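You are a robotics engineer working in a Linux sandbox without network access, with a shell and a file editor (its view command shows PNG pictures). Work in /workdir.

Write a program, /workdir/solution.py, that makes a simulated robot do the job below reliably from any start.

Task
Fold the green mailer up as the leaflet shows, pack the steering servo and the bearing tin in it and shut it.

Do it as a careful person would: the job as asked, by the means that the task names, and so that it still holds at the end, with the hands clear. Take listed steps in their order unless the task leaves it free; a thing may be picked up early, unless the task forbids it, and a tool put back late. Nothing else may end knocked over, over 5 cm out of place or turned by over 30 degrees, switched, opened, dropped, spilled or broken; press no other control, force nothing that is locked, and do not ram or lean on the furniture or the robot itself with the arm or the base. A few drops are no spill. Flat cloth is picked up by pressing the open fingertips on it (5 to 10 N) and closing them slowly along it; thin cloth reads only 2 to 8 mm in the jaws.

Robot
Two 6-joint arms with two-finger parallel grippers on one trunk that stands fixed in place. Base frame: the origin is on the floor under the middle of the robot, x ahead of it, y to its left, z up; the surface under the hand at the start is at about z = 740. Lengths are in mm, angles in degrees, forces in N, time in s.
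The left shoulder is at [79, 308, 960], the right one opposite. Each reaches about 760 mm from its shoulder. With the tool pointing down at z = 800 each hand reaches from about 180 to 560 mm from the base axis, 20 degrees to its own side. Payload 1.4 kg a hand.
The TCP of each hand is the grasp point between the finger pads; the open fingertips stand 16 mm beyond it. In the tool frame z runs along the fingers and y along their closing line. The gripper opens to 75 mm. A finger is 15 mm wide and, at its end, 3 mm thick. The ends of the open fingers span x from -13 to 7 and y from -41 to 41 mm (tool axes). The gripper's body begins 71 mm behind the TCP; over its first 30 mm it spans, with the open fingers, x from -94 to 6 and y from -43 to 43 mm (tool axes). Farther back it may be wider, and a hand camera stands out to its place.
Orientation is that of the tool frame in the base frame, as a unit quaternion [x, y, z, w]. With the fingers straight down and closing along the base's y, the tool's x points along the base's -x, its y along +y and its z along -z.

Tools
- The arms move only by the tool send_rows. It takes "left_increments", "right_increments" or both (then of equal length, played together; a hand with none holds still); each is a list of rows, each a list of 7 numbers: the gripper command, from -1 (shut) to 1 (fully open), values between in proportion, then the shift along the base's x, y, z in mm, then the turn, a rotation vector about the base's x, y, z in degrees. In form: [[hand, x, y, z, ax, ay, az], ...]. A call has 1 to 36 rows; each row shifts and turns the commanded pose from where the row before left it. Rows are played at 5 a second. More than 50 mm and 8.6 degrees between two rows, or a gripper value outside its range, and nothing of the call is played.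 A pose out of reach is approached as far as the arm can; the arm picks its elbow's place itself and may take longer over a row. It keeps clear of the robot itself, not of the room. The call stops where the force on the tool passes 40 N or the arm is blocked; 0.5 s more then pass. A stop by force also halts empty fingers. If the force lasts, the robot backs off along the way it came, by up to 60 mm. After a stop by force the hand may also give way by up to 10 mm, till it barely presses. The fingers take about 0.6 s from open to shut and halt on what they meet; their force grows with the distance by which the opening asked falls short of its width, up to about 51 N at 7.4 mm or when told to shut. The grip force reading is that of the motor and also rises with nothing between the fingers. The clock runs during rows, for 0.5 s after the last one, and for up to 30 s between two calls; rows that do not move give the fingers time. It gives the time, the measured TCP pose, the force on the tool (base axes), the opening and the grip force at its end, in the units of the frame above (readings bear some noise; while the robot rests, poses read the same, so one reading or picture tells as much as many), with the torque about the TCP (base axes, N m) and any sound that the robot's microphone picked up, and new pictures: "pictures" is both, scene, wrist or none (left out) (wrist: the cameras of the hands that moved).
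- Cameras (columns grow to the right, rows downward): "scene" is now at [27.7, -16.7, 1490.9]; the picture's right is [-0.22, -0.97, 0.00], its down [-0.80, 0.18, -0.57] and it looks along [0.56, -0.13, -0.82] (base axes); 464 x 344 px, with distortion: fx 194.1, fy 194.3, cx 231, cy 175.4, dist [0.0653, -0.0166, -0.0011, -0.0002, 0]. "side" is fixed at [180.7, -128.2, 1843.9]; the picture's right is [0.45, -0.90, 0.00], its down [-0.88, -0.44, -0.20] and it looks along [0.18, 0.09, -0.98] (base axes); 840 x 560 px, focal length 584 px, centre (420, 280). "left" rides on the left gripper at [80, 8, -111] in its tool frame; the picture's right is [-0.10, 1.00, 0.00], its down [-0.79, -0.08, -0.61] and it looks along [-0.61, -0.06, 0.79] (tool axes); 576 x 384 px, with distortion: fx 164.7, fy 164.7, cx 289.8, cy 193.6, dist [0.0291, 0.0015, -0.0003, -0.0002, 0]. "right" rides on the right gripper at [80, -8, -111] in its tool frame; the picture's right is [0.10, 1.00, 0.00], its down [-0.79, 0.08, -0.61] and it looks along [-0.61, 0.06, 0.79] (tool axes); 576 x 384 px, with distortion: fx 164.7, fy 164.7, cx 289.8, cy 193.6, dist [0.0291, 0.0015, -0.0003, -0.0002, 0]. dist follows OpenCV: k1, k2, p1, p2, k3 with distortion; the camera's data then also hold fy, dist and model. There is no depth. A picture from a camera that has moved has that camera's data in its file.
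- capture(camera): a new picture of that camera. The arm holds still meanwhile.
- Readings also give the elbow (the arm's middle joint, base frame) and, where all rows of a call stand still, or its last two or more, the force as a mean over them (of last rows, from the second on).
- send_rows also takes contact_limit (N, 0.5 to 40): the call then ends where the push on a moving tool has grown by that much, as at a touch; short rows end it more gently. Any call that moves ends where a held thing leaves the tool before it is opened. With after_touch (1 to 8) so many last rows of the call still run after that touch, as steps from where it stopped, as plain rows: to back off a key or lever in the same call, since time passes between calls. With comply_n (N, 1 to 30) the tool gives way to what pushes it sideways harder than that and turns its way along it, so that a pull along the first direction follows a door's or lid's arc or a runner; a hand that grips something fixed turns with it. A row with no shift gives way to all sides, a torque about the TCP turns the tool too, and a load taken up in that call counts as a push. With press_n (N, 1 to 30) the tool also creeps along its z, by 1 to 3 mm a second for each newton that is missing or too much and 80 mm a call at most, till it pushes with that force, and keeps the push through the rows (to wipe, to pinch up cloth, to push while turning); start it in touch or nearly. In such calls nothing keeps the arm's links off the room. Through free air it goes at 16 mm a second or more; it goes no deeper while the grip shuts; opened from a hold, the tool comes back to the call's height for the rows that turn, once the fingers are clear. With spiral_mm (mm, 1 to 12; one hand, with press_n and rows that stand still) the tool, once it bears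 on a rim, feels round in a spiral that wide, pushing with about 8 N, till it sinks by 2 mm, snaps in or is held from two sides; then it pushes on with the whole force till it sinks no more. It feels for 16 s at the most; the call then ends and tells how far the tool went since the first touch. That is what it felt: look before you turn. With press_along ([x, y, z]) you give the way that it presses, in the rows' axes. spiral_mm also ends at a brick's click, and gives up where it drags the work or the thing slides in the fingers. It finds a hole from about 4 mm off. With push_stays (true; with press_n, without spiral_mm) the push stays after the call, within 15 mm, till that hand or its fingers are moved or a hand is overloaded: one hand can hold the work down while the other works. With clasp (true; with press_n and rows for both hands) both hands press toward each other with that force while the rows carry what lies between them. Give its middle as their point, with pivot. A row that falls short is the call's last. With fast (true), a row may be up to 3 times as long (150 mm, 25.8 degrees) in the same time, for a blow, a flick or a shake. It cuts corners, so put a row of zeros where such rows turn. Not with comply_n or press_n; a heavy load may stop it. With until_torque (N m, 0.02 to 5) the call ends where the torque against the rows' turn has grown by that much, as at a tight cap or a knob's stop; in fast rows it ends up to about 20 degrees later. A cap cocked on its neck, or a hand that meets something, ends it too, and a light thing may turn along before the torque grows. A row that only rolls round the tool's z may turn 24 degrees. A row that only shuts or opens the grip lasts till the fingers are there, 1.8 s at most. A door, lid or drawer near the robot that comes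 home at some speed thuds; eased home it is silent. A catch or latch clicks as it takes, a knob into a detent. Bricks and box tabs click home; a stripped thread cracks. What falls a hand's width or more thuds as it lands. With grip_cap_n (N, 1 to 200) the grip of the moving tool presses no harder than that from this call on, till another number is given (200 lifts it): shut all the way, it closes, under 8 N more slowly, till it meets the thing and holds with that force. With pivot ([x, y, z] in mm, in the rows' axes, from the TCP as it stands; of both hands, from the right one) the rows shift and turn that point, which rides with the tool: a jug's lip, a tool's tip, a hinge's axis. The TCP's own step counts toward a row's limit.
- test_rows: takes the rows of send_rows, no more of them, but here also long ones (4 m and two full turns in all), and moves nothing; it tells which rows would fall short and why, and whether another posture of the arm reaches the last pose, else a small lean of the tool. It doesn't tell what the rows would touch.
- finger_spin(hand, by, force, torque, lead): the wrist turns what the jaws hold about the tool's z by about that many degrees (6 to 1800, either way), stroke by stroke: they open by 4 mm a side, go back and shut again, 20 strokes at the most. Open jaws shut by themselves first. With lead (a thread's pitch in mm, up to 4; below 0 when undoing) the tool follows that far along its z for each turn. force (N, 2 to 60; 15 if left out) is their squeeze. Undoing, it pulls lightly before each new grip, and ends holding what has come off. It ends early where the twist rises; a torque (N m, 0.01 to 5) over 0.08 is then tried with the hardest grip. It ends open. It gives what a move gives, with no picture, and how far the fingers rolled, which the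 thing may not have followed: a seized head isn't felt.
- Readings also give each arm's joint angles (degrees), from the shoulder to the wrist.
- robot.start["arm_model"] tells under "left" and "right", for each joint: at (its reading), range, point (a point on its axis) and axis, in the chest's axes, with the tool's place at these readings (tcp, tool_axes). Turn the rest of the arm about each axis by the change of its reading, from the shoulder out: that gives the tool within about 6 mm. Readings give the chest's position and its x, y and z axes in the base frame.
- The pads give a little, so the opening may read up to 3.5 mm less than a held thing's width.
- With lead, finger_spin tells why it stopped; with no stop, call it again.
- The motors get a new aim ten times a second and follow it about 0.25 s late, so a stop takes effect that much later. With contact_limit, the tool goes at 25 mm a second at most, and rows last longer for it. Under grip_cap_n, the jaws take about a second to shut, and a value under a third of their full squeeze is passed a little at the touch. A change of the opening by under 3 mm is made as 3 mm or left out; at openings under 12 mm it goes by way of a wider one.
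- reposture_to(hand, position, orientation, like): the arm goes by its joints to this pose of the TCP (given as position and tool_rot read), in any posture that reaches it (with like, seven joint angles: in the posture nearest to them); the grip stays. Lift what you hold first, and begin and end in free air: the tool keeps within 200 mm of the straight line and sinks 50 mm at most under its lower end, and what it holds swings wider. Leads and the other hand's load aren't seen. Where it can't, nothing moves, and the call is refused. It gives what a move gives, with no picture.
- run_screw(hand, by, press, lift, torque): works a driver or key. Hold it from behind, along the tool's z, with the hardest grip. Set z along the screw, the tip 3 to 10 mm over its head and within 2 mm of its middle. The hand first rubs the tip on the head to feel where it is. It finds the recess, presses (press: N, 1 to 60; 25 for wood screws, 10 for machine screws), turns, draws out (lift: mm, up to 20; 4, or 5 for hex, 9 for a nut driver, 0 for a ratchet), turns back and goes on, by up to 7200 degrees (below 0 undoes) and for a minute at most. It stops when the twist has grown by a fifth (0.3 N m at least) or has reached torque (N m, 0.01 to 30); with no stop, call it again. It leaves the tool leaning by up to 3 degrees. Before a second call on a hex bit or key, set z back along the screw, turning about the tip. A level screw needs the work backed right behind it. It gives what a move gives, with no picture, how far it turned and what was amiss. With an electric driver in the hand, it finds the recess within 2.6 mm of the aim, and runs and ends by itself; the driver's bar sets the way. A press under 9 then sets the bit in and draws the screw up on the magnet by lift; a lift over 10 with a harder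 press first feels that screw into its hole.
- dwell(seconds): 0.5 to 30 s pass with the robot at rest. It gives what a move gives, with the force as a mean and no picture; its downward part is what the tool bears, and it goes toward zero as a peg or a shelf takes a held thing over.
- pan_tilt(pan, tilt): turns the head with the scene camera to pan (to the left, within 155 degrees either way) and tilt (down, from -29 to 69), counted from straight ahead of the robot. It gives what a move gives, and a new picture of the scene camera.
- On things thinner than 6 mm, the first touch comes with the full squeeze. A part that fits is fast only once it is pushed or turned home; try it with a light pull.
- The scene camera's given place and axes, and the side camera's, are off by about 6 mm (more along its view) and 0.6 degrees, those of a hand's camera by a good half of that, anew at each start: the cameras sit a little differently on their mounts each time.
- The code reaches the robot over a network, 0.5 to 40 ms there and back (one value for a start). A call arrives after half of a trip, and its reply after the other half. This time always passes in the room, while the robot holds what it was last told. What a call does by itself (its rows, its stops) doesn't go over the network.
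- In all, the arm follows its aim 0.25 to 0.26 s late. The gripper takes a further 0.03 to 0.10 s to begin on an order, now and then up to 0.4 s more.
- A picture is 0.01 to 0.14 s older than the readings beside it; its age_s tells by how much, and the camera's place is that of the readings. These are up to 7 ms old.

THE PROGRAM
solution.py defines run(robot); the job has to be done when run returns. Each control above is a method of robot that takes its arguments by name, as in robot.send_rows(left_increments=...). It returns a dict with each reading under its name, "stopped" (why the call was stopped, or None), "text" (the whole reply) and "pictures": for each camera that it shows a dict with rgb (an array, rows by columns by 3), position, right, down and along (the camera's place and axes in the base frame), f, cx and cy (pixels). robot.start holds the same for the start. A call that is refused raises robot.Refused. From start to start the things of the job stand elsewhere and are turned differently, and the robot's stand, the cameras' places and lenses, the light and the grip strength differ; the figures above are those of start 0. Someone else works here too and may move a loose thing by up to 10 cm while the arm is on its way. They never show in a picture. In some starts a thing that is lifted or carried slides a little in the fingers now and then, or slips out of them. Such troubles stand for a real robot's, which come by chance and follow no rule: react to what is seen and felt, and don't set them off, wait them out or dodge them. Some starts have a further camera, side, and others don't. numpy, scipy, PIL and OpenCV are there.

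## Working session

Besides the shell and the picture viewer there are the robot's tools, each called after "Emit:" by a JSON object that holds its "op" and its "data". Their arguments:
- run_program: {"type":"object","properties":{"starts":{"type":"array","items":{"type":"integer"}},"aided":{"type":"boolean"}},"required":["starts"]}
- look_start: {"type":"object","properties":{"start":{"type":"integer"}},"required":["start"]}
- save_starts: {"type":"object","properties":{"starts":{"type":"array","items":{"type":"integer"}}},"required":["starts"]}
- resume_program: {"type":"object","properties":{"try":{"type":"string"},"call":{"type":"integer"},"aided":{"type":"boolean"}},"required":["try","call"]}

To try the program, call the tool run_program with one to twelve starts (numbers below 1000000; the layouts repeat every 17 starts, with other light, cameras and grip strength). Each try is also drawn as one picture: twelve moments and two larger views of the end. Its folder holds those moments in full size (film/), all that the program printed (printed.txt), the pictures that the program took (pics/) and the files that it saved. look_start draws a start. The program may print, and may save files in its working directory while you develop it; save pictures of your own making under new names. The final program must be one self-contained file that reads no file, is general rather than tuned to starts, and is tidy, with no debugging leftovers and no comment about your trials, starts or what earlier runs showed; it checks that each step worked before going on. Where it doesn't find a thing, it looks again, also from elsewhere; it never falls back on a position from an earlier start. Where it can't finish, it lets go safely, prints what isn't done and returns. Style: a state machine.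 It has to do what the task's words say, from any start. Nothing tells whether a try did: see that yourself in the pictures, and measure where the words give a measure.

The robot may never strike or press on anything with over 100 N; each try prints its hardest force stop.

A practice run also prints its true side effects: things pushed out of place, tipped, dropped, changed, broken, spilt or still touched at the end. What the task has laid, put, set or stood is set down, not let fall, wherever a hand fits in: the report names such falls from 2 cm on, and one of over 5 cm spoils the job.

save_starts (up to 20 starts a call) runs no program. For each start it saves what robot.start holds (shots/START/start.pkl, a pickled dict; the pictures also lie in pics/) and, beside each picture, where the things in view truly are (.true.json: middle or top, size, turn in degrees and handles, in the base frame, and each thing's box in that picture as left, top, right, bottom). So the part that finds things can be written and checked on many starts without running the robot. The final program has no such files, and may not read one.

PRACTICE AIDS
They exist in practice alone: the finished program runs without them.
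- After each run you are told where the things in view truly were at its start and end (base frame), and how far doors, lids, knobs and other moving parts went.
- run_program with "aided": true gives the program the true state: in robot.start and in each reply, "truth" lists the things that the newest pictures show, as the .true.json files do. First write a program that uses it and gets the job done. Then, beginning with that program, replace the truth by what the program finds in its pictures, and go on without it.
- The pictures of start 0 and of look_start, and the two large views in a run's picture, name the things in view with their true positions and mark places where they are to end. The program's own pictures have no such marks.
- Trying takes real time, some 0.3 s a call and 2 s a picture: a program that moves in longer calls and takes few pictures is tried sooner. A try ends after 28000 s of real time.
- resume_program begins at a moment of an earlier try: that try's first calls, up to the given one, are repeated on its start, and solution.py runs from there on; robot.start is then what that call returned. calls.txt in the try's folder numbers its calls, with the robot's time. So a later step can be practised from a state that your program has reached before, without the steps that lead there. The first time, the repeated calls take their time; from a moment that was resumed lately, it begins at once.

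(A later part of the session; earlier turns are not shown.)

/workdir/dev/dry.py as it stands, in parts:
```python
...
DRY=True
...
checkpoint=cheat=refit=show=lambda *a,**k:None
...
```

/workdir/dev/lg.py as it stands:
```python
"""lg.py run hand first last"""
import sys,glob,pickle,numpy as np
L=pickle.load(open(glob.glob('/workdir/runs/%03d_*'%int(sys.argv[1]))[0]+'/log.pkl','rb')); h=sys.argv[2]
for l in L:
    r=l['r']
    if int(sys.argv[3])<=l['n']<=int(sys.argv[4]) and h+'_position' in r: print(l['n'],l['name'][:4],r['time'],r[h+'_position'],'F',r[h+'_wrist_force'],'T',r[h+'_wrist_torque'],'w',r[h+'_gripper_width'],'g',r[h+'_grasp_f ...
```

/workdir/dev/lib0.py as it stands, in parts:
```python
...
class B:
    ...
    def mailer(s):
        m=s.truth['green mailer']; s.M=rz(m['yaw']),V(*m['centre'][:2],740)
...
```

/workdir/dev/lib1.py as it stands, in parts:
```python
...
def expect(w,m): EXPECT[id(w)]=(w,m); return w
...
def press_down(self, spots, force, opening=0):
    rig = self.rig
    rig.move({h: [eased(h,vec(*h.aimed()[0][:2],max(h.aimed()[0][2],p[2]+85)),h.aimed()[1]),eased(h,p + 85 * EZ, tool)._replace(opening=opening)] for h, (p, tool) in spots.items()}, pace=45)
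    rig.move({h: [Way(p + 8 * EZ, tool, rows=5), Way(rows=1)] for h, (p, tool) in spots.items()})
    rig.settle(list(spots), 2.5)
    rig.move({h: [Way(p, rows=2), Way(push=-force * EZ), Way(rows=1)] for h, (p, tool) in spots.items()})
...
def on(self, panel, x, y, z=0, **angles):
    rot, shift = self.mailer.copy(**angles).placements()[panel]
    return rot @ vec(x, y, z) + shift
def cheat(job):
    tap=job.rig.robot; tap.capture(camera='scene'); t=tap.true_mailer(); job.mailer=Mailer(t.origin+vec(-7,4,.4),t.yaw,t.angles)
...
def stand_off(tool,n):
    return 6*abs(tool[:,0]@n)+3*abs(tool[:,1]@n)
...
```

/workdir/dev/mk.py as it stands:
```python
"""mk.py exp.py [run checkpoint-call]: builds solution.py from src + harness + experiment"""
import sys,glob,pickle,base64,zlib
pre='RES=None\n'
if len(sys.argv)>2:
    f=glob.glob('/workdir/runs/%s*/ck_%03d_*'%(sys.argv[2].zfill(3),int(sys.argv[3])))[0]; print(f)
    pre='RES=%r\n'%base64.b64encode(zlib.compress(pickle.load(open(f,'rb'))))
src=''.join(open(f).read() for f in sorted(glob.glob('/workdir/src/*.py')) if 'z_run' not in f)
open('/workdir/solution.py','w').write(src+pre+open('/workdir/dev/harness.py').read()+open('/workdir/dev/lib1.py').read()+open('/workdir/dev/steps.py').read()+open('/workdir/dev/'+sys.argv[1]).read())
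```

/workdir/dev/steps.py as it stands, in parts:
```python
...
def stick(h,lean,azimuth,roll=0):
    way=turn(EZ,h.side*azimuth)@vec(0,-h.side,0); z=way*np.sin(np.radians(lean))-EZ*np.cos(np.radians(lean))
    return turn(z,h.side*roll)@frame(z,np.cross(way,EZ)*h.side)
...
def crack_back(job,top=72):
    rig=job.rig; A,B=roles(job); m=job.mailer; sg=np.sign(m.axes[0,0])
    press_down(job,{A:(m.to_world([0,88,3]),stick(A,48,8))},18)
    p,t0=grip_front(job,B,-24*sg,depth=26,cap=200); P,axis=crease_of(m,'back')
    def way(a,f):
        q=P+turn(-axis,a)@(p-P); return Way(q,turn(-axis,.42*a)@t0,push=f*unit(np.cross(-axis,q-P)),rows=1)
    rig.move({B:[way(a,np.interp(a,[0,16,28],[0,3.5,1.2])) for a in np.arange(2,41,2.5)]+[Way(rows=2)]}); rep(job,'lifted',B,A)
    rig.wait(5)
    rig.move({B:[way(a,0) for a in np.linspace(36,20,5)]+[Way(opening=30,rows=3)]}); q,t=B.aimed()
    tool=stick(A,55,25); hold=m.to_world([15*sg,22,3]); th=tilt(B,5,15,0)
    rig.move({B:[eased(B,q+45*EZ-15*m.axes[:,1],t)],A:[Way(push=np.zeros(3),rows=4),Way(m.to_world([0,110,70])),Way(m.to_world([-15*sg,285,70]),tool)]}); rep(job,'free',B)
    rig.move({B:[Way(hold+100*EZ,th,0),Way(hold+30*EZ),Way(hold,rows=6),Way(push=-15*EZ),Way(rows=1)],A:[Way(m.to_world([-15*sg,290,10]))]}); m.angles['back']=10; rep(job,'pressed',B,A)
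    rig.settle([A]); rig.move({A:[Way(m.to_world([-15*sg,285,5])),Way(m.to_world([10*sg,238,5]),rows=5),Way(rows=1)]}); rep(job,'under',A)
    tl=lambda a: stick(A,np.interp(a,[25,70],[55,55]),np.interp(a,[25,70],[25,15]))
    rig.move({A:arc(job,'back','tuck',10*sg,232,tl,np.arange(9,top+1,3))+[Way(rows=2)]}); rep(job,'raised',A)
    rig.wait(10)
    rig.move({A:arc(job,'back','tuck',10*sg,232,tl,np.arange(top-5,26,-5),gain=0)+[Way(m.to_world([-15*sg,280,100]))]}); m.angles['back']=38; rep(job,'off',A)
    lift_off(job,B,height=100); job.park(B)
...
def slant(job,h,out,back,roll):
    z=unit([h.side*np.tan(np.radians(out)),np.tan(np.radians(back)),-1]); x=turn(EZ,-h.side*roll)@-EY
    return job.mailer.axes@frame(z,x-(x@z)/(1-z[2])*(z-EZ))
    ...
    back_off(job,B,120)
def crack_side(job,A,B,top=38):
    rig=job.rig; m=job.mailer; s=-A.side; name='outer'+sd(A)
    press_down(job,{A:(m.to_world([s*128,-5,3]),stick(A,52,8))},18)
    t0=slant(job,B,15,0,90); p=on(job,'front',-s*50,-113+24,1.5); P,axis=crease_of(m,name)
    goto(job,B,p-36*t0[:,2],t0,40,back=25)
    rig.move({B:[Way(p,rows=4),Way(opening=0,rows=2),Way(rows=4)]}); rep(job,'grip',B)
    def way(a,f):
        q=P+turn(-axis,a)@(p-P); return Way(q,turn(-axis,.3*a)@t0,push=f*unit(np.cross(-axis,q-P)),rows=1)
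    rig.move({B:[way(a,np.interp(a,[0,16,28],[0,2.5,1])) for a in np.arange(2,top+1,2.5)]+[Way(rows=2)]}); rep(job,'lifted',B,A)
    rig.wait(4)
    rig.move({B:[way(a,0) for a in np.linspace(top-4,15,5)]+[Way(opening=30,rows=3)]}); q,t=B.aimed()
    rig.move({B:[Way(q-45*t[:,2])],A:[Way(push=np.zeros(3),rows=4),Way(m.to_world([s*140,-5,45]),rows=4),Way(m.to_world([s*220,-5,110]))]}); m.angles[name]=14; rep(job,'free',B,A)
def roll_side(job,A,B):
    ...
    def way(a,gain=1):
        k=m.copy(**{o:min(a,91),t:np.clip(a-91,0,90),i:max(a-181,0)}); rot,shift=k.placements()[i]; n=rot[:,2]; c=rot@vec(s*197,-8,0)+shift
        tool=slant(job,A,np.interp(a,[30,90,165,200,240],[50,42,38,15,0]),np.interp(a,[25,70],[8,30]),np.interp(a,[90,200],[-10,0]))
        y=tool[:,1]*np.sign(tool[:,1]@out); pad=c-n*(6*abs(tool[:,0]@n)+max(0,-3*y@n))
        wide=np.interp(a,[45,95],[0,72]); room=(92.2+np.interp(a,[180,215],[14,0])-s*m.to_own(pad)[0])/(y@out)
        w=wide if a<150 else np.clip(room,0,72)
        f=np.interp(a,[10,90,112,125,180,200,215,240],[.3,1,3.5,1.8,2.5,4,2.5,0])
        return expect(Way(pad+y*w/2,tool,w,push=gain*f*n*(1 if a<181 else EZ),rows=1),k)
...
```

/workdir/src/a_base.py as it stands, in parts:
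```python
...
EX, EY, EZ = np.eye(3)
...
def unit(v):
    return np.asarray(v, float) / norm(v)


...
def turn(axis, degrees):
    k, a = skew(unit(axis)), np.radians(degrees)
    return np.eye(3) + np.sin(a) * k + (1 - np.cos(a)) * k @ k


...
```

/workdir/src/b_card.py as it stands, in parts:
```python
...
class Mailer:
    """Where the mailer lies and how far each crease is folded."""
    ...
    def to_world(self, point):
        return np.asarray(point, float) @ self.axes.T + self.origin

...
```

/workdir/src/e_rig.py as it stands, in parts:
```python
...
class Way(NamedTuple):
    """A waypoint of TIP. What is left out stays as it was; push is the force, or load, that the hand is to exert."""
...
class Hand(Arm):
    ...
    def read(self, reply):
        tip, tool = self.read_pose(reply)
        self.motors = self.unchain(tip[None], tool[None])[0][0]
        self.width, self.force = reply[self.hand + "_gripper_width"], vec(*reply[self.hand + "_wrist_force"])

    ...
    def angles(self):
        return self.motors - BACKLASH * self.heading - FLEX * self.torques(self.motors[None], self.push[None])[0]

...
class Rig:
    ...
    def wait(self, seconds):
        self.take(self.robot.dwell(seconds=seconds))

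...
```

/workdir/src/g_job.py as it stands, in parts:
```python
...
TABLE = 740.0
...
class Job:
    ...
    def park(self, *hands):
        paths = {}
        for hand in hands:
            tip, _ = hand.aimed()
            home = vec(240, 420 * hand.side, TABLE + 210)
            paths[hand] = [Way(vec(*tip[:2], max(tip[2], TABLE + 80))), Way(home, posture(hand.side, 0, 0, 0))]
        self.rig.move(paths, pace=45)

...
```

Emit:
{"op": "resume_program", "data": {"try": "034_start15", "call": 204, "aided": true}}

```text
start 15: the program ran to its end; ended at 570 s after 102 calls; force stops 1, the hardest at 40 N; side effects: px mailer is still touched; picture: runs/035_start15/film.png
truly, at the start (base frame, mm): green mailer middle [364.0, -44.0, 741.0], turned -73.0 degrees; steering servo middle [481.0, 223.0, 750.0], turned -75.0 degrees; green mailer inside top [367.0, -43.0, 743.0], turned -73.0 degrees; bearing tin middle [467.0, -410.0, 748.0], turned -74.0 degrees; green mailer left outer wall middle [328.0, 71.0, 741.0], turned to -0.0 degrees (shut 90.0, open 0.0); green mailer left wall top middle [318.0, 102.0, 741.0], turned to 0.0 degrees (shut 90.0, open 0.0); green mailer left inner wall middle [308.0, 133.0, 741.0], turned to 0.0 degrees (shut 90.0, open 0.0); green mailer left back ear middle [409.0, 86.0, 741.0], turned to 0.0 degrees (shut 90.0, open 0.0); green mailer left front ear middle [252.0, 37.0, 741.0], turned to -0.0 degrees (shut 90.0, open 0.0); green mailer back wall middle [443.0, -19.0, 741.0], turned to -0.0 degrees (shut 90.0, open 0.0); green mailer front wall middle [284.0, -69.0, 741.0], turned to 0.0 degrees (shut 90.0, open 0.0); green mailer left lid wing middle [492.0, 102.0, 741.0], turned to 0.0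 degrees (shut 90.0, open 0.0); green mailer lid middle [521.0, 5.0, 741.0], turned to -0.0 degrees (shut 90.0, open 0.0); green mailer right outer wall middle [400.0, -159.0, 741.0], turned to -0.0 degrees (shut 90.0, open 0.0); green mailer right back ear middle [475.0, -126.0, 741.0], turned to 0.0 degrees (shut 90.0, open 0.0); green mailer right front ear middle [318.0, -175.0, 741.0], turned to -0.0 degrees (shut 90.0, open 0.0)
truly, at the end (base frame, mm): green mailer middle [400.0, -4.0, 741.0], turned -89.0 degrees; steering servo middle [432.0, 280.0, 750.0], turned -169.0 degrees; green mailer inside top [404.0, -4.0, 743.0], turned -89.0 degrees; bearing tin middle [467.0, -410.0, 748.0], turned -74.0 degrees; green mailer right inner wall middle [403.0, -189.0, 750.0], turned to 0.3 degrees (shut 90.0, open 0.0); green mailer left back ear middle [438.0, 87.0, 776.0], turned to 84.1 degrees (shut 90.0, open 0.0); green mailer left front ear middle [365.0, 85.0, 772.0], turned to 85.7 degrees (shut 90.0, open 0.0); green mailer back wall middle [463.0, -2.0, 770.0], turned to 71.3 degrees (shut 90.0, open 0.0); green mailer front wall middle [343.0, -5.0, 771.0], turned to 84.9 degrees (shut 90.0, open 0.0); green mailer left outer wall middle [397.0, 117.0, 742.0], turned to 0.2 degrees (shut 90.0, open 0.0); green mailer right wall top middle [402.0, -157.0, 746.0], turned to 1.3 degrees (shut 90.0, open 0.0); green mailer left wall top middle [397.0, 150.0, 742.0], turned to -0.1 degrees (shut 90.0, open 0.0); green mailer right outer wall middle [402.0, -124.0, 744.0], turned to 4.4 degrees (shut 90.0, open 0.0); green mailer lid middle [486.0, -2.0, 848.0], turned to 3.4 degrees (shut 90.0, open 0.0); green mailer left lid wing middle [484.0, 99.0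, 849.0], turned to 1.1 degrees (shut 90.0, open 0.0); green mailer right back ear middle [442.0, -93.0, 776.0], turned to 83.1 degrees (shut 90.0, open 0.0)
truly, parts that move: green mailer left outer wall turns from 90 (shut) to 0 (open) degrees: -0 at the start, -0.1 to 0.6 on the way, 0.2 at the end; green mailer left wall top turns from 90 (shut) to 0 (open) degrees: 0 at the start, -0.5 to 0 on the way, -0.1 at the end; green mailer left inner wall turns from 90 (shut) to 0 (open) degrees: 0 at the start, -0.6 to 0 on the way, -0.2 at the end; green mailer left back ear turns from 90 (shut) to 0 (open) degrees: 0 at the start, -10.7 to 141.5 on the way, 84.1 at the end; green mailer left front ear turns from 90 (shut) to 0 (open) degrees: -0 at the start, -0.6 to 144.1 on the way, 85.7 at the end; green mailer back wall turns from 90 (shut) to 0 (open) degrees: -0 at the start, -0 to 108.6 on the way, 71.3 at the end; green mailer front wall turns from 90 (shut) to 0 (open) degrees: 0 at the start, 0 to 90 on the way, 84.9 at the end; green mailer left lid wing turns from 90 (shut) to 0 (open) degrees: 0 at the start, 0 to 13.5 on the way, 1.1 at the end
ackear=83 Rfrontear=84 tuck=1 M(403,-5,741) -90 t0
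264 off  L(-172,39,40) e(-1,7,2) r(0,0,1) F(-0,-2,-1) w0 | Lbackear=84 back=71 front=76 Llidwing=1 lid=4 Rbackear=83 Rfrontear=84 tuck=1 M(403,-5,741) -90 t0
267 at  L(-124,-70,15) e(1,3,-0) r(0,0,0) F(-1,-2,3) w0 | Lbackear=84 back=71 front=76 Llidwing=1 lid=4 Rbackear=83 Rfrontear=84 tuck=1 M(403,-4,741) -90 t0
269 front_earL90  L(-95,-20,28) e(-1,2,0) r(0,1,0) F(-1,-3,1) w0 | Lbackear=84 Lfrontear=91 back=71 front=85 Llidwing=1 lid=4 Rbackear=83 Rfrontear=84 tuck=1 M(403,-4,741) -90 t0
271 front_earL138  L(-62,-32,27) e(1,-3,1) r(-1,0,-1) F(-1,-3,3) w0 | Lbackear=84 Lfrontear=143 back=71 front=74 Llidwing=1 lid=4 Rbackear=83 Rfrontear=84 tuck=1 M(403,-4,741) -90 t0
274 off  L(-172,-23,36) e(-0,7,-0) r(0,1,2) F(-0,-0,-2) w0 | Lbackear=84 Lfrontear=86 back=71 front=74 Llidwing=1 lid=4 Rbackear=83 Rfrontear=84 tuck=1 M(404,-4,741) -90 t0
285 grip  L(-48,-58,37) e(2,5,2) r(1,-0,1) F(-1,1,3) w3 | Lbackear=84 Lfrontear=86 back=72 front=88 Llidwing=1 lid=4 Rbackear=83 Rfrontear=84 tuck=1 M(401,-4,742) -89 t0
288 lifted  L(-15,-59,104) e(-14,4,-9) r(1,3,0) F(-6,-4,-6) w3 R(125,-6,5) e(-3,-1,2) r(-1,2,0) F(2,-1,18) w0 | Lbackear=84 Lfrontear=86 back=72 front=88 Llidwing=1 lid=4 Router=19 Rbackear=83 Rfrontear=83 Rtop=8 tuck=1 M(400,-14,790) -89 t27
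293 free  L(-44,-63,118) e(1,0,4) r(-0,-0,-0) F(-1,-1,-2) w30 R(222,1,109) e(2,7,-1) r(1,0,-1) F(-0,-0,-2) w0 | Lbackear=84 Lfrontear=86 back=71 front=85 Llidwing=1 lid=3 Router=4 Rbackear=83 Rfrontear=83 Rtop=1 tuck=1 M(399,-3,741) -89 t0
Traceback (most recent call last):
  File "solution.py", line 733, in run
    experiment(job)
    ~~~~~~~~~~^^^^^
  File "solution.py", line 969, in experiment
    roll_side(job,R,L); job.park(L,R); cheat(job); checkpoint(job,'rollR')
    ~~~~~~~~~^^^^^^^^^
  File "solution.py", line 950, in roll_side
    goto(job,A,w.tip+45*out,w.tool,0,high=70,back=10); rig.move({A:[Way(w.tip,rows=5),Way(rows=1)]}); rep(job,'under',A)
                                                       ~~~~~~~~^^^^^^^^^^^^^^^^^^^^^^^^^^^^^^^^^^^^^
  File "solution.py", line 568, in move
    self.take(self.robot.send_rows(**parts, **options))
    ~~~~~~~~~^^^^^^^^^^^^^^^^^^^^^^^^^^^^^^^^^^^^^^^^^^
  File "solution.py", line 555, in take
    raise Trouble(reply["stopped"] or short[0])
<run_path>.Trouble: stopped in row 5 (right hand): the force on the tool passed its limit at 40 N (the readings are from after the stop); the commanded pose is now the measured one
```

```bash
cd /workdir && head -24 runs/035_start15/printed.txt | cut -c1-200; ls runs/035_start15/*.pkl
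```

```text
224 at  R(124,74,19) e(-1,3,2) r(1,0,0) F(0,-5,2) w0 | back=80 front=85 Llidwing=1 lid=4 tuck=1 M(403,-4,741) -90 t0
226 back_earR90  R(92,21,25) e(-2,1,-1) r(0,0,-0) F(1,3,-3) w0 | back=83 front=85 Llidwing=1 lid=4 Rbackear=92 tuck=1 M(403,-4,741) -90 t0
228 back_earR138  R(62,36,28) e(-1,8,4) r(1,0,-0) F(2,-1,3) w0 | back=72 front=85 Llidwing=1 lid=4 Rbackear=140 tuck=1 M(403,-4,741) -90 t0
231 off  R(172,35,37) e(1,6,2) r(0,-0,-1) F(0,-2,-1) w0 | back=72 front=85 Llidwing=1 lid=4 Rbackear=83 tuck=1 M(403,-4,741) -90 t0
234 at  R(124,-66,19) e(-1,4,1) r(0,-0,0) F(1,-2,2) w0 | back=72 front=85 Llidwing=1 lid=4 Rbackear=83 tuck=1 M(403,-4,741) -90 t0
236 front_earR90  R(93,-16,25) e(-1,2,2) r(0,0,0) F(2,-3,2) w0 | back=72 front=84 Llidwing=1 lid=4 Rbackear=83 Rfrontear=91 tuck=1 M(403,-4,741) -90 t0
238 front_earR138  R(62,-28,24) e(-2,-3,2) r(-1,0,0) F(1,-4,1) w0 | back=72 front=76 Llidwing=1 lid=4 Rbackear=83 Rfrontear=140 tuck=1 M(403,-4,741) -90 t0
241 off  R(169,-21,31) e(-2,6,-1) r(0,-0,-1) F(1,-0,-4) w0 | back=72 front=76 Llidwing=1 lid=4 Rbackear=83 Rfrontear=84 tuck=1 M(403,-5,741) -90 t0
257 at  L(-124,72,15) e(1,-2,1) r(-0,0,-1) F(-0,-2,-0) w0 | back=72 front=76 Llidwing=1 lid=4 Rbackear=83 Rfrontear=84 tuck=1 M(403,-5,741) -90 t0
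259 back_earL90  L(-94,23,28) e(0,-1,-2) r(-1,1,-0) F(-1,4,-3) w0 | Lbackear=92 back=83 front=76 Llidwing=1 lid=4 Rbackear=83 Rfrontear=84 tuck=1 M(403,-5,741) -90 t0
261 back_earL138  L(-61,38,31) e(1,5,4) r(1,-0,0) F(-1,-1,4) w0 | Lbackear=141 back=71 front=76 Llidwing=1 lid=4 Rbackear=83 Rfrontear=84 tuck=1 M(403,-5,741) -90 t0
264 off  L(-172,39,40) e(-1,7,2) r(0,0,1) F(-0,-2,-1) w0 | Lbackear=84 back=71 front=76 Llidwing=1 lid=4 Rbackear=83 Rfrontear=84 tuck=1 M(403,-5,741) -90 t0
267 at  L(-124,-70,15) e(1,3,-0) r(0,0,0) F(-1,-2,3) w0 | Lbackear=84 back=71 front=76 Llidwing=1 lid=4 Rbackear=83 Rfrontear=84 tuck=1 M(403,-4,741) -90 t0
269 front_earL90  L(-95,-20,28) e(-1,2,0) r(0,1,0) F(-1,-3,1) w0 | Lbackear=84 Lfrontear=91 back=71 front=85 Llidwing=1 lid=4 Rbackear=83 Rfrontear=84 tuck=1 M(403,-4,741) -90 t0
271 front_earL138  L(-62,-32,27) e(1,-3,1) r(-1,0,-1) F(-1,-3,3) w0 | Lbackear=84 Lfrontear=143 back=71 front=74 Llidwing=1 lid=4 Rbackear=83 Rfrontear=84 tuck=1 M(403,-4,741) -90 t0
274 off  L(-172,-23,36) e(-0,7,-0) r(0,1,2) F(-0,-0,-2) w0 | Lbackear=84 Lfrontear=86 back=71 front=74 Llidwing=1 lid=4 Rbackear=83 Rfrontear=84 tuck=1 M(404,-4,741) -90 t0
285 grip  L(-48,-58,37) e(2,5,2) r(1,-0,1) F(-1,1,3) w3 | Lbackear=84 Lfrontear=86 back=72 front=88 Llidwing=1 lid=4 Rbackear=83 Rfrontear=84 tuck=1 M(401,-4,742) -89 t0
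288 lifted  L(-15,-59,104) e(-14,4,-9) r(1,3,0) F(-6,-4,-6) w3 R(125,-6,5) e(-3,-1,2) r(-1,2,0) F(2,-1,18) w0 | Lbackear=84 Lfrontear=86 back=72 front=88 Llidwing=1 lid=4 Router=19 Rbackear=83 Rfronte
293 free  L(-44,-63,118) e(1,0,4) r(-0,-0,-0) F(-1,-1,-2) w30 R(222,1,109) e(2,7,-1) r(1,0,-1) F(-0,-0,-2) w0 | Lbackear=84 Lfrontear=86 back=71 front=85 Llidwing=1 lid=3 Router=4 Rbackear=83 Rfrontea
Traceback (most recent call last):
  File "solution.py", line 733, in run
    experiment(job)
    ~~~~~~~~~~^^^^^
  File "solution.py", line 969, in experiment
runs/035_start15/ck_212_placed.pkl
runs/035_start15/ck_244_earsR.pkl
runs/035_start15/ck_277_earsL.pkl
runs/035_start15/ck_295_crackR.pkl
runs/035_start15/log.pkl
```

View /workdir/runs/035_start15/film.png

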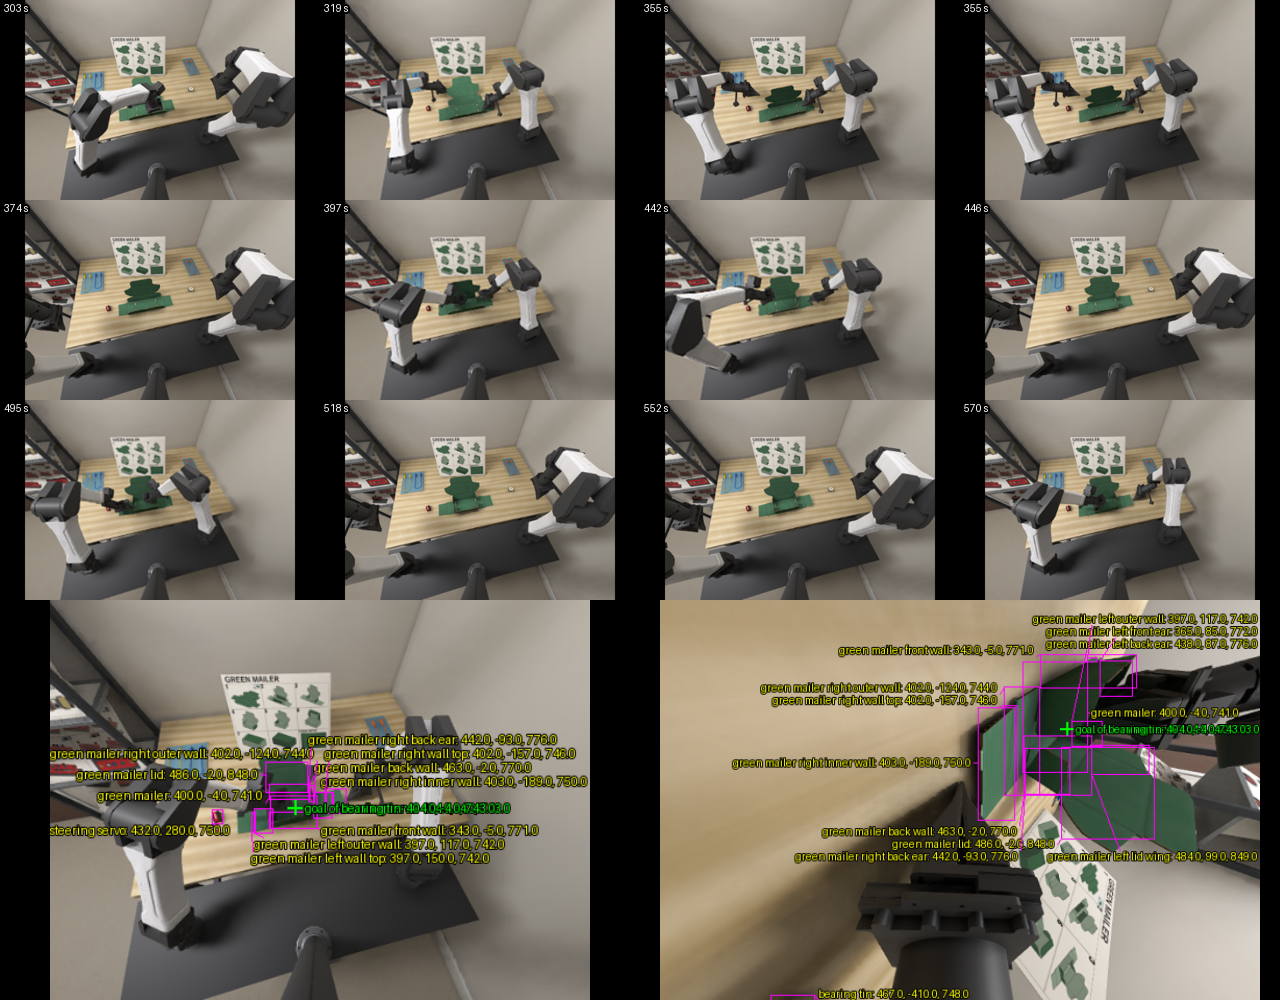

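```bash
cd /workdir
python3 - <<'E'
s=open('dev/steps.py').read()
s=s.replace("press_down(job,{A:(m.to_world([s*128,-5,3]),stick(A,52,8))},18)","press_down(job,{A:(m.to_world([s*124,-5,3]),slant(job,A,48,30,-12))},19)")
s=s.replace("return Way(q,turn(-axis,.3*a)@t0,push=f*unit(np.cross(-axis,q-P)),rows=1)","return expect(Way(q,turn(-axis,.3*a)@t0,push=f*unit(np.cross(-axis,q-P)),rows=1),Tipped(m,name,a))")
s=s.replace("pad=c-n*(6*abs(tool[:,0]@n)+max(0,-3*y@n))","pad=c-n*(6*abs(tool[:,0]@n)+max(0,-3*y@n)); pad[2]=max(pad[2],TABLE+1+stand_off(tool,EZ))")
s+='''class Tipped(Mailer):
    def __init__(s,m,name,a): Mailer.__init__(s,m.origin,m.yaw,{**m.angles,name:a}); s.name=name
    def placements(s):
        p=Mailer.placements(s); R0,t0=Mailer(s.origin,s.yaw).placements()[s.name]; R1,t1=p[s.name]; D=R0@R1.T; d=t0-D@t1
        return {k:(D@R,D@t+d) for k,(R,t) in p.items()}
'''
open('dev/steps.py','w').write(s)
E
cat > dev/x19.py <<'E'
def experiment(job):
    L,R=job.left,job.right
    if DRY: job.mailer.angles.update(back=83)
    crack_side(job,R,L); job.park(L,R); cheat(job); checkpoint(job,'crackR')
    roll_side(job,R,L); job.park(L,R); cheat(job); checkpoint(job,'rollR')
E
python3 dev/mk.py x19.py 35 277 && python3 dev/dry.py -q | grep -v 'topR 0'
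```

```text
/workdir/runs/035_start15/ck_277_earsL.pkl
   crack_side:931 n10 L.front 5@4
   crack_side:934 n17 L.front 2@7; L.front_earL 2@14; R.innerR 8@2; R.wingR 5@8
   crack_side:936 n8 L.front 1@5; L.front_earL 4@0; R.innerR 8@3; R.wingR 5@2
   roll_side>hold_base>press_down:745 n6 L.front_earL 7@1
   roll_side>goto:803 n16 L.front_earL 7@0
   roll_side:950 n6 L.front_earL 7@0; R.innerR 5@4
   roll_side:952 n24 L.front_earL 7@0
   roll_side:952 n11 L.front_earL 7@0
   roll_side:952 n8 L.front_earL 7@0
   roll_side>back_off:958 n10 L.front_earL 7@0; pair 31@2
   roll_side:952 n9 R.outerR 1@6; R.topR 3@6; R.front_earR 0@6
   roll_side:952 n7 R.outerR 1@4; R.topR 1@4; R.innerR 0@4; R.front_earR 0@0
   roll_side:955 n3 R.outerR 2@0; R.topR 1@0; R.innerR 0@0; R.front_earR 0@0
```

```bash
cd /workdir && python3 - <<'E'
s=open('dev/steps.py').read()
s=s.replace("m.to_world([s*124,-5,3]),slant(job,A,48,30,-12)","m.to_world([s*124,-10,3]),slant(job,A,46,35,-15)").replace("turn(-axis,.3*a)@t0","turn(-axis,.55*a)@t0").replace("on(job,'front',-s*50,-113+24,1.5)","on(job,'front',-s*45,-113+24,1.5)")
open('dev/steps.py','w').write(s)
E
python3 dev/mk.py x19.py 35 277 && python3 dev/dry.py -q | grep crack
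```

```text
/workdir/runs/035_start15/ck_277_earsL.pkl
   crack_side:931 n10 L.front 5@4
   crack_side:934 n17 L.front 2@12
   crack_side:936 n8 L.front 2@5
```

Emit:
{"op": "resume_program", "data": {"try": "035_start15", "call": 277, "aided": true}}

```text
start 15: the program ran to its end; ended at 571 s after 30 calls; force stops 1, the hardest at 40 N; side effects: px mailer is still touched; picture: runs/036_start15/film.png
truly, at the start (base frame, mm): green mailer middle [364.0, -44.0, 741.0], turned -73.0 degrees; steering servo middle [481.0, 223.0, 750.0], turned -75.0 degrees; green mailer inside top [367.0, -43.0, 743.0], turned -73.0 degrees; bearing tin middle [467.0, -410.0, 748.0], turned -74.0 degrees; green mailer left outer wall middle [328.0, 71.0, 741.0], turned to -0.0 degrees (shut 90.0, open 0.0); green mailer left wall top middle [318.0, 102.0, 741.0], turned to 0.0 degrees (shut 90.0, open 0.0); green mailer left inner wall middle [308.0, 133.0, 741.0], turned to 0.0 degrees (shut 90.0, open 0.0); green mailer left back ear middle [409.0, 86.0, 741.0], turned to 0.0 degrees (shut 90.0, open 0.0); green mailer left front ear middle [252.0, 37.0, 741.0], turned to -0.0 degrees (shut 90.0, open 0.0); green mailer back wall middle [443.0, -19.0, 741.0], turned to -0.0 degrees (shut 90.0, open 0.0); green mailer front wall middle [284.0, -69.0, 741.0], turned to 0.0 degrees (shut 90.0, open 0.0); green mailer left lid wing middle [492.0, 102.0, 741.0], turned to 0.0 degrees (shut 90.0, open 0.0); green mailer lid middle [521.0, 5.0, 741.0], turned to -0.0 degrees (shut 90.0, open 0.0); green mailer right outer wall middle [400.0, -159.0, 741.0], turned to -0.0 degrees (shut 90.0, open 0.0); green mailer right back ear middle [475.0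, -126.0, 741.0], turned to 0.0 degrees (shut 90.0, open 0.0); green mailer right front ear middle [318.0, -175.0, 741.0], turned to -0.0 degrees (shut 90.0, open 0.0)
truly, at the end (base frame, mm): green mailer middle [401.0, -4.0, 741.0], turned -89.0 degrees; steering servo middle [432.0, 280.0, 750.0], turned -169.0 degrees; green mailer inside top [405.0, -4.0, 743.0], turned -89.0 degrees; bearing tin middle [467.0, -410.0, 748.0], turned -74.0 degrees; green mailer right inner wall middle [403.0, -189.0, 752.0], turned to -0.0 degrees (shut 90.0, open 0.0); green mailer left front ear middle [367.0, 85.0, 772.0], turned to 85.7 degrees (shut 90.0, open 0.0); green mailer left back ear middle [440.0, 86.0, 776.0], turned to 84.2 degrees (shut 90.0, open 0.0); green mailer back wall middle [464.0, -3.0, 770.0], turned to 71.5 degrees (shut 90.0, open 0.0); green mailer front wall middle [344.0, -5.0, 771.0], turned to 84.9 degrees (shut 90.0, open 0.0); green mailer left outer wall middle [399.0, 116.0, 742.0], turned to 0.2 degrees (shut 90.0, open 0.0); green mailer right wall top middle [403.0, -157.0, 748.0], turned to 0.6 degrees (shut 90.0, open 0.0); green mailer left wall top middle [399.0, 149.0, 742.0], turned to -0.2 degrees (shut 90.0, open 0.0); green mailer right outer wall middle [402.0, -124.0, 745.0], turned to 6.4 degrees (shut 90.0, open 0.0); green mailer lid middle [487.0, -3.0, 848.0], turned to 3.4 degrees (shut 90.0, open 0.0); green mailer right back ear middle [442.0, -94.0, 776.0], turned to 83.0 degrees (shut 90.0, open 0.0); green mailer right front ear middle [369.0, -95.0, 772.0], turned to 83.3 degrees (shut 90.0, open 0.0)
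truly, parts that move: green mailer left outer wall turns from 90 (shut) to 0 (open) degrees: -0 at the start, -0 to 0.3 on the way, 0.2 at the end; green mailer left wall top turns from 90 (shut) to 0 (open) degrees: 0 at the start, -0.2 to 0 on the way, -0.2 at the end; green mailer left inner wall turns from 90 (shut) to 0 (open) degrees: 0 at the start, -0.4 to 0 on the way, -0.3 at the end; green mailer left back ear turns from 90 (shut) to 0 (open) degrees: 0 at the start, -0.6 to 141.5 on the way, 84.2 at the end; green mailer left front ear turns from 90 (shut) to 0 (open) degrees: -0 at the start, -0.6 to 144.1 on the way, 85.7 at the end; green mailer back wall turns from 90 (shut) to 0 (open) degrees: -0 at the start, -0 to 83.4 on the way, 71.5 at the end; green mailer front wall turns from 90 (shut) to 0 (open) degrees: 0 at the start, 0 to 90 on the way, 84.9 at the end; green mailer left lid wing turns from 90 (shut) to 0 (open) degrees: 0 at the start, 0 to 1.3 on the way, 1.1 at the end
286 grip  L(-45,-58,35) e(0,5,0) r(2,0,1) F(-0,1,3) w3 | Lbackear=84 Lfrontear=86 back=72 front=88 Llidwing=1 lid=4 Rbackear=83 Rfrontear=84 tuck=1 M(401,-4,742) -89 t0
289 lifted  L(-7,-59,100) e(-10,5,-10) r(1,2,0) F(-7,-4,-6) w3 R(120,-9,3) e(-4,1,0) r(-0,1,1) F(1,1,16) w0 | Lbackear=84 Lfrontear=86 back=72 front=88 Llidwing=1 lid=4 Router=31 Rbackear=83 Rfrontear=83 tuck=1 M(401,-17,788) -89 t31
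294 free  L(-35,-64,116) e(2,-0,2) r(0,-0,-0) F(0,-1,-1) w30 R(223,5,114) e(3,10,4) r(2,-0,-1) F(-0,-1,-2) w0 | Lbackear=84 Lfrontear=86 back=72 front=85 Llidwing=1 lid=3 Router=6 Rbackear=83 Rfrontear=83 tuck=1 M(400,-4,741) -89 t0
Traceback (most recent call last):
  File "solution.py", line 733, in run
    experiment(job)
    ~~~~~~~~~~^^^^^
  File "solution.py", line 968, in experiment
    roll_side(job,R,L); job.park(L,R); cheat(job); checkpoint(job,'rollR')
    ~~~~~~~~~^^^^^^^^^
  File "solution.py", line 950, in roll_side
    goto(job,A,w.tip+45*out,w.tool,0,high=70,back=10); rig.move({A:[Way(w.tip,rows=5),Way(rows=1)]}); rep(job,'under',A)
                                                       ~~~~~~~~^^^^^^^^^^^^^^^^^^^^^^^^^^^^^^^^^^^^^
  File "solution.py", line 568, in move
    self.take(self.robot.send_rows(**parts, **options))
    ~~~~~~~~~^^^^^^^^^^^^^^^^^^^^^^^^^^^^^^^^^^^^^^^^^^
  File "solution.py", line 555, in take
    raise Trouble(reply["stopped"] or short[0])
<run_path>.Trouble: stopped in row 3 (right hand): the force on the tool passed its limit at 40 N (the readings are from after the stop); the commanded pose is now the measured one
```

```bash
cd /workdir && python3 dev/lg.py 36 right 299 310; python3 dev/lg.py 36 left 305 310;  python3 dev/lg.py 35 right 303 310
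```

```text
299 send 559.7 [236.2, -442.2, 972.5] F [1.2, 1.0, -2.2] T [0.02, -0.01, -0.09] w 0.0 g 44.0 {} 
300 send 561.5 [236.2, -442.3, 972.7] F [0.2, 0.1, -2.6] T [0.01, -0.06, -0.03] w 0.0 g 44.4 {} 
301 send 565.5 [385.8, -263.8, 745.8] F [0.1, -1.7, 1.7] T [-0.05, 0.0, 0.02] w 0.0 g 43.7 {} 
302 send 566.3 [385.4, -263.5, 745.5] F [-1.1, -0.2, 2.2] T [-0.05, 0.01, 0.06] w 0.0 g 44.7 {} 
303 send 567.2 [379.1, -261.7, 745.1] F [-1.4, -0.8, 1.1] T [-0.11, -0.04, 0.01] w 0.0 g 43.9 {} 
304 send 568.1 [386.2, -262.9, 746.9] F [-3.1, 0.4, 1.8] T [-0.08, 0.02, 0.05] w 0.0 g 43.7 {} 
305 send 569.2 [379.9, -260.8, 743.4] F [-0.1, -1.1, 1.3] T [-0.09, 0.03, 0.07] w 0.0 g 43.8 {} 
306 send 570.3 [385.0, -262.2, 747.6] F [-0.3, -0.1, -1.3] T [-0.08, -0.03, -0.05] w 0.0 g 43.9 {} 
307 send 571.5 [382.4, -252.3, 745.0] F [-0.7, 0.6, -0.2] T [0.0, 0.05, -0.05] w 0.0 g 43.8 {} stopped in row 3 (right hand): the force on the to
305 send 569.2 [402.1, 37.0, 755.0] F [-2.7, 3.5, 16.1] T [-0.01, -0.01, 0.0] w 0.0 g 43.8 {} 
306 send 570.3 [402.1, 36.9, 755.0] F [-2.3, 3.2, 15.9] T [0.03, -0.01, 0.05] w 0.0 g 44.2 {} 
307 send 571.5 [403.6, 36.1, 757.1] F [-0.3, 1.3, 4.5] T [0.0, -0.03, 0.01] w 0.0 g 43.9 {} stopped in row 3 (right hand): the force on the to
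303 send 567.0 [382.2, -262.5, 739.5] F [-0.2, -8.3, 11.9] T [0.04, -0.01, -0.1] w 0.0 g 43.4 {} 
304 send 567.9 [382.3, -262.2, 739.2] F [-2.3, -9.2, 13.5] T [0.14, 0.0, -0.1] w 0.0 g 42.9 {} 
305 send 568.9 [382.5, -261.8, 738.2] F [0.0, -12.2, 15.2] T [0.19, 0.02, -0.14] w 0.0 g 43.0 {} 
306 send 570.2 [389.2, -247.4, 744.8] F [-1.2, -1.2, 2.2] T [-0.06, -0.03, 0.02] w 0.0 g 43.7 {} stopped in row 5 (right hand): the force on the to
```

```bash
cd /workdir
python3 - <<'E'
s=open('dev/steps.py').read()
s=s.replace("def crack_side(job,A,B,top=38)","def crack_side(job,A,B,top=47)").replace("m.to_world([s*124,-10,3])","m.to_world([s*128,-10,3])")
s=s.replace("turn(-axis,.55*a)@t0","turn(-axis,a)@t0").replace("t0=slant(job,B,15,0,90); p=on(job,'front',-s*45","t0=slant(job,B,28,0,90); p=on(job,'front',-s*40")
s=s.replace("pad[2]=max(pad[2],TABLE+1+stand_off(tool,EZ))","pad[2]=max(pad[2],TABLE+6+stand_off(tool,EZ))").replace("    rig.wait(4)\n","    rig.wait(10)\n")
open('dev/steps.py','w').write(s)
E
python3 dev/mk.py x19.py 35 277 && python3 dev/dry.py -q | grep -v 'L.front_earL 7@.$'
```

```text
/workdir/runs/035_start15/ck_277_earsL.pkl
   crack_side:931 n10 L.front 2@4
TROUBLE the left hand can't reach [333. -21. 858.] [('experiment', 967), ('crack_side', 934)]
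```

```bash
cd /workdir && python3 - <<'E'
s=open('dev/steps.py').read()
s=s.replace("turn(-axis,a)@t0,push=f*unit(np.cross(-axis,q-P)),rows=1),Tipped","turn(-axis,.8*a)@t0,push=f*unit(np.cross(-axis,q-P)),rows=1),Tipped").replace("t0=slant(job,B,28,0,90); p=on(job,'front',-s*40,-113+24,1.5)","t0=slant(job,B,30,5,90); p=on(job,'front',-s*42,-113+20,1.5,front=86)")
open('dev/steps.py','w').write(s)
E
python3 dev/mk.py x19.py 35 277 && python3 dev/dry.py -q | grep -v 'L.front_earL 7@.$'
```

```text
/workdir/runs/035_start15/ck_277_earsL.pkl
   crack_side:931 n10 L.front 3@5
   crack_side:934 n21 L.front 0@16
   crack_side:936 n8 L.front 0@0
   roll_side:950 n6 L.front_earL 7@0; R.innerR 5@4
   roll_side>back_off:958 n10 L.front_earL 7@0; pair 31@2
   roll_side:952 n9 R.outerR 1@6; R.topR 3@6; R.front_earR 0@6
   roll_side:952 n7 R.outerR 1@4; R.topR 1@4; R.innerR 0@4; R.front_earR 0@0
   roll_side:954 n6 R.outerR 0@0; R.topR 0@0; R.innerR 0@0; R.front_earR 0@0
   roll_side:955 n3 R.outerR 2@0; R.topR 1@0; R.innerR 0@0; R.front_earR 0@0
```

Emit:
{"op": "resume_program", "data": {"try": "035_start15", "call": 277, "aided": true}}

```text
start 15: the program ran to its end; ended at 609 s after 53 calls; force stops 0; side effects: none; picture: runs/037_start15/film.png
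truly, at the start (base frame, mm): green mailer middle [364.0, -44.0, 741.0], turned -73.0 degrees; steering servo middle [481.0, 223.0, 750.0], turned -75.0 degrees; green mailer inside top [367.0, -43.0, 743.0], turned -73.0 degrees; bearing tin middle [467.0, -410.0, 748.0], turned -74.0 degrees; green mailer left outer wall middle [328.0, 71.0, 741.0], turned to -0.0 degrees (shut 90.0, open 0.0); green mailer left wall top middle [318.0, 102.0, 741.0], turned to 0.0 degrees (shut 90.0, open 0.0); green mailer left inner wall middle [308.0, 133.0, 741.0], turned to 0.0 degrees (shut 90.0, open 0.0); green mailer left back ear middle [409.0, 86.0, 741.0], turned to 0.0 degrees (shut 90.0, open 0.0); green mailer left front ear middle [252.0, 37.0, 741.0], turned to -0.0 degrees (shut 90.0, open 0.0); green mailer back wall middle [443.0, -19.0, 741.0], turned to -0.0 degrees (shut 90.0, open 0.0); green mailer front wall middle [284.0, -69.0, 741.0], turned to 0.0 degrees (shut 90.0, open 0.0); green mailer left lid wing middle [492.0, 102.0, 741.0], turned to 0.0 degrees (shut 90.0, open 0.0); green mailer lid middle [521.0, 5.0, 741.0], turned to -0.0 degrees (shut 90.0, open 0.0); green mailer right outer wall middle [400.0, -159.0, 741.0], turned to -0.0 degrees (shut 90.0, open 0.0); green mailer right back ear middle [475.0, -126.0, 741.0], turned to 0.0 degrees (shut 90.0, open 0.0); green mailer right front ear middle [318.0, -175.0, 741.0], turned to -0.0 degrees (shut 90.0, open 0.0)
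truly, at the end (base frame, mm): green mailer middle [373.0, -27.0, 793.0], turned -100.0 degrees; steering servo middle [432.0, 280.0, 750.0], turned -169.0 degrees; green mailer inside top [376.0, -28.0, 790.0], turned -100.0 degrees; bearing tin middle [467.0, -410.0, 748.0], turned -74.0 degrees; green mailer right wall top middle [397.0, -162.0, 807.0], turned to 32.7 degrees (shut 90.0, open 0.0); green mailer left inner wall middle [407.0, 156.0, 794.0], turned to 0.0 degrees (shut 90.0, open 0.0); green mailer right outer wall middle [376.0, -139.0, 800.0], turned to 49.9 degrees (shut 90.0, open 0.0); green mailer right front ear middle [377.0, -119.0, 835.0], turned to 83.7 degrees (shut 90.0, open 0.0); green mailer right inner wall middle [419.0, -142.0, 813.0], turned to 65.0 degrees (shut 90.0, open 0.0); green mailer left wall top middle [401.0, 124.0, 794.0], turned to 0.2 degrees (shut 90.0, open 0.0); green mailer left outer wall middle [395.0, 92.0, 794.0], turned to 0.9 degrees (shut 90.0, open 0.0); green mailer right back ear middle [401.0, -124.0, 765.0], turned to 82.5 degrees (shut 90.0, open 0.0); green mailer left front ear middle [408.0, 58.0, 835.0], turned to 85.4 degrees (shut 90.0, open 0.0); green mailer right lid wing middle [482.0, -149.0, 743.0], turned to 0.5 degrees (shut 90.0, open 0.0); green mailer front wall middle [384.0, -29.0, 857.0], turned to 82.6 degrees (shut 90.0, open 0.0)
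truly, parts that move: green mailer left outer wall turns from 90 (shut) to 0 (open) degrees: -0 at the start, -0 to 1.5 on the way, 0.9 at the end; green mailer left wall top turns from 90 (shut) to 0 (open) degrees: 0 at the start, -0.2 to 0.2 on the way, 0.2 at the end; green mailer left inner wall turns from 90 (shut) to 0 (open) degrees: 0 at the start, -0.3 to 0 on the way, 0 at the end; green mailer left back ear turns from 90 (shut) to 0 (open) degrees: 0 at the start, 0 to 84.3 on the way, 84 at the end; green mailer left front ear turns from 90 (shut) to 0 (open) degrees: -0 at the start, -0 to 85.8 on the way, 85.4 at the end; green mailer back wall turns from 90 (shut) to 0 (open) degrees: -0 at the start, -0 to 73 on the way, 73 at the end; green mailer front wall turns from 90 (shut) to 0 (open) degrees: 0 at the start, 0 to 86.3 on the way, 82.6 at the end; green mailer left lid wing turns from 90 (shut) to 0 (open) degrees: 0 at the start, 0 to 1.2 on the way, 1.1 at the end
Rfrontear=84 tuck=1 M(404,-4,741) -90 t0
288 lifted  L(17,-57,118) e(-12,0,-7) r(-1,3,-1) F(-10,-5,-6) w3 R(125,-8,3) e(-3,2,0) r(0,1,1) F(1,1,17) w0 | Lbackear=84 Lfrontear=86 back=71 front=86 Llidwing=1 lid=4 Router=40 Rbackear=83 Rfrontear=83 tuck=1 M(403,-26,801) -90 t41
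293 free  L(-40,-60,118) e(1,-0,2) r(-0,-0,-0) F(0,-1,-3) w30 R(223,6,114) e(3,11,4) r(2,-0,-1) F(-0,1,-2) w0 | Lbackear=84 Lfrontear=86 back=71 front=85 Llidwing=1 lid=4 Router=8 Rbackear=83 Rfrontear=83 tuck=1 M(402,-4,741) -90 t0
309 under  R(198,-7,6) e(1,2,-2) r(0,-0,-0) F(2,4,-2) w0 | Lbackear=84 Lfrontear=86 back=71 front=85 Llidwing=1 lid=4 Router=11 Rbackear=83 Rfrontear=83 Rtop=1 tuck=1 M(402,-4,741) -90 t0
311 a90  R(119,-5,88) e(-1,3,3) r(0,0,0) F(1,4,0) w64 | Lbackear=84 Lfrontear=86 back=71 front=84 Llidwing=1 lid=4 Router=84 Rbackear=87 Rfrontear=88 Rinner=6 Rtop=6 tuck=1 M(402,-4,741) -90 t0
313 a135  R(87,-7,75) e(-1,-1,1) r(-0,1,0) F(3,-4,3) w72 | Lbackear=84 Lfrontear=86 back=71 front=84 Llidwing=1 lid=4 Router=91 Rbackear=93 Rfrontear=93 Rinner=14 Rtop=30 tuck=1 M(402,-4,741) -90 t0
315 a165  R(74,-5,58) e(-1,-0,2) r(0,0,0) F(2,-4,4) w73 | Lbackear=84 Lfrontear=86 back=71 front=84 Llidwing=1 lid=4 Router=90 Rbackear=98 Rfrontear=91 Rinner=14 Rtop=58 tuck=1 M(402,-4,741) -90 t0
318 a200  R(69,-7,44) e(-2,-1,0) r(-1,0,-0) F(4,-2,2) w56 | Lbackear=84 Lfrontear=86 back=72 front=83 Llidwing=1 lid=4 Router=90 Rbackear=99 Rfrontear=90 Rinner=55 Rtop=57 tuck=1 M(402,-6,741) -90 t0
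320 a240  R(69,-1,37) e(-7,7,10) r(1,2,0) F(4,-3,5) w31 | Lbackear=84 Lfrontear=86 back=72 front=83 Llidwing=1 lid=3 Router=89 Rbackear=89 Rfrontear=89 Rinner=98 Rtop=45 tuck=1 M(409,4,741) -90 t0
322 a270  R(72,2,36) e(-15,11,16) r(2,3,1) F(-2,-2,10) w16 | Lbackear=84 Lfrontear=86 back=72 front=83 Llidwing=1 lid=3 Router=90 Rbackear=90 Rfrontear=90 Rinner=118 Rtop=44 tuck=1 M(412,8,742) -89 t0
324 pinched  R(72,2,36) e(-15,11,16) r(2,3,1) F(-3,-3,7) w16 | Lbackear=84 Lfrontear=86 back=73 front=83 Llidwing=1 lid=3 Router=90 Rbackear=90 Rfrontear=90 Rinner=118 Rtop=45 tuck=1 M(412,8,742) -89 t1
326 opened  R(74,2,34) e(-14,11,14) r(2,3,1) F(-1,0,4) w35 | Lbackear=84 Lfrontear=86 back=73 front=83 Llidwing=1 lid=3 Router=89 Rbackear=89 Rfrontear=89 Rinner=100 Rtop=42 tuck=1 M(411,-1,741) -88 t0
328 off  R(79,-2,93) e(-8,7,4) r(1,2,1) F(-1,-1,-1) w35 | Louter=2 Lbackear=84 Lfrontear=85 back=73 front=83 Llidwing=1 lid=3 Router=88 Rbackear=89 Rfrontear=89 Rinner=93 Rtop=41 tuck=1 M(386,-11,783) -91 t34
```

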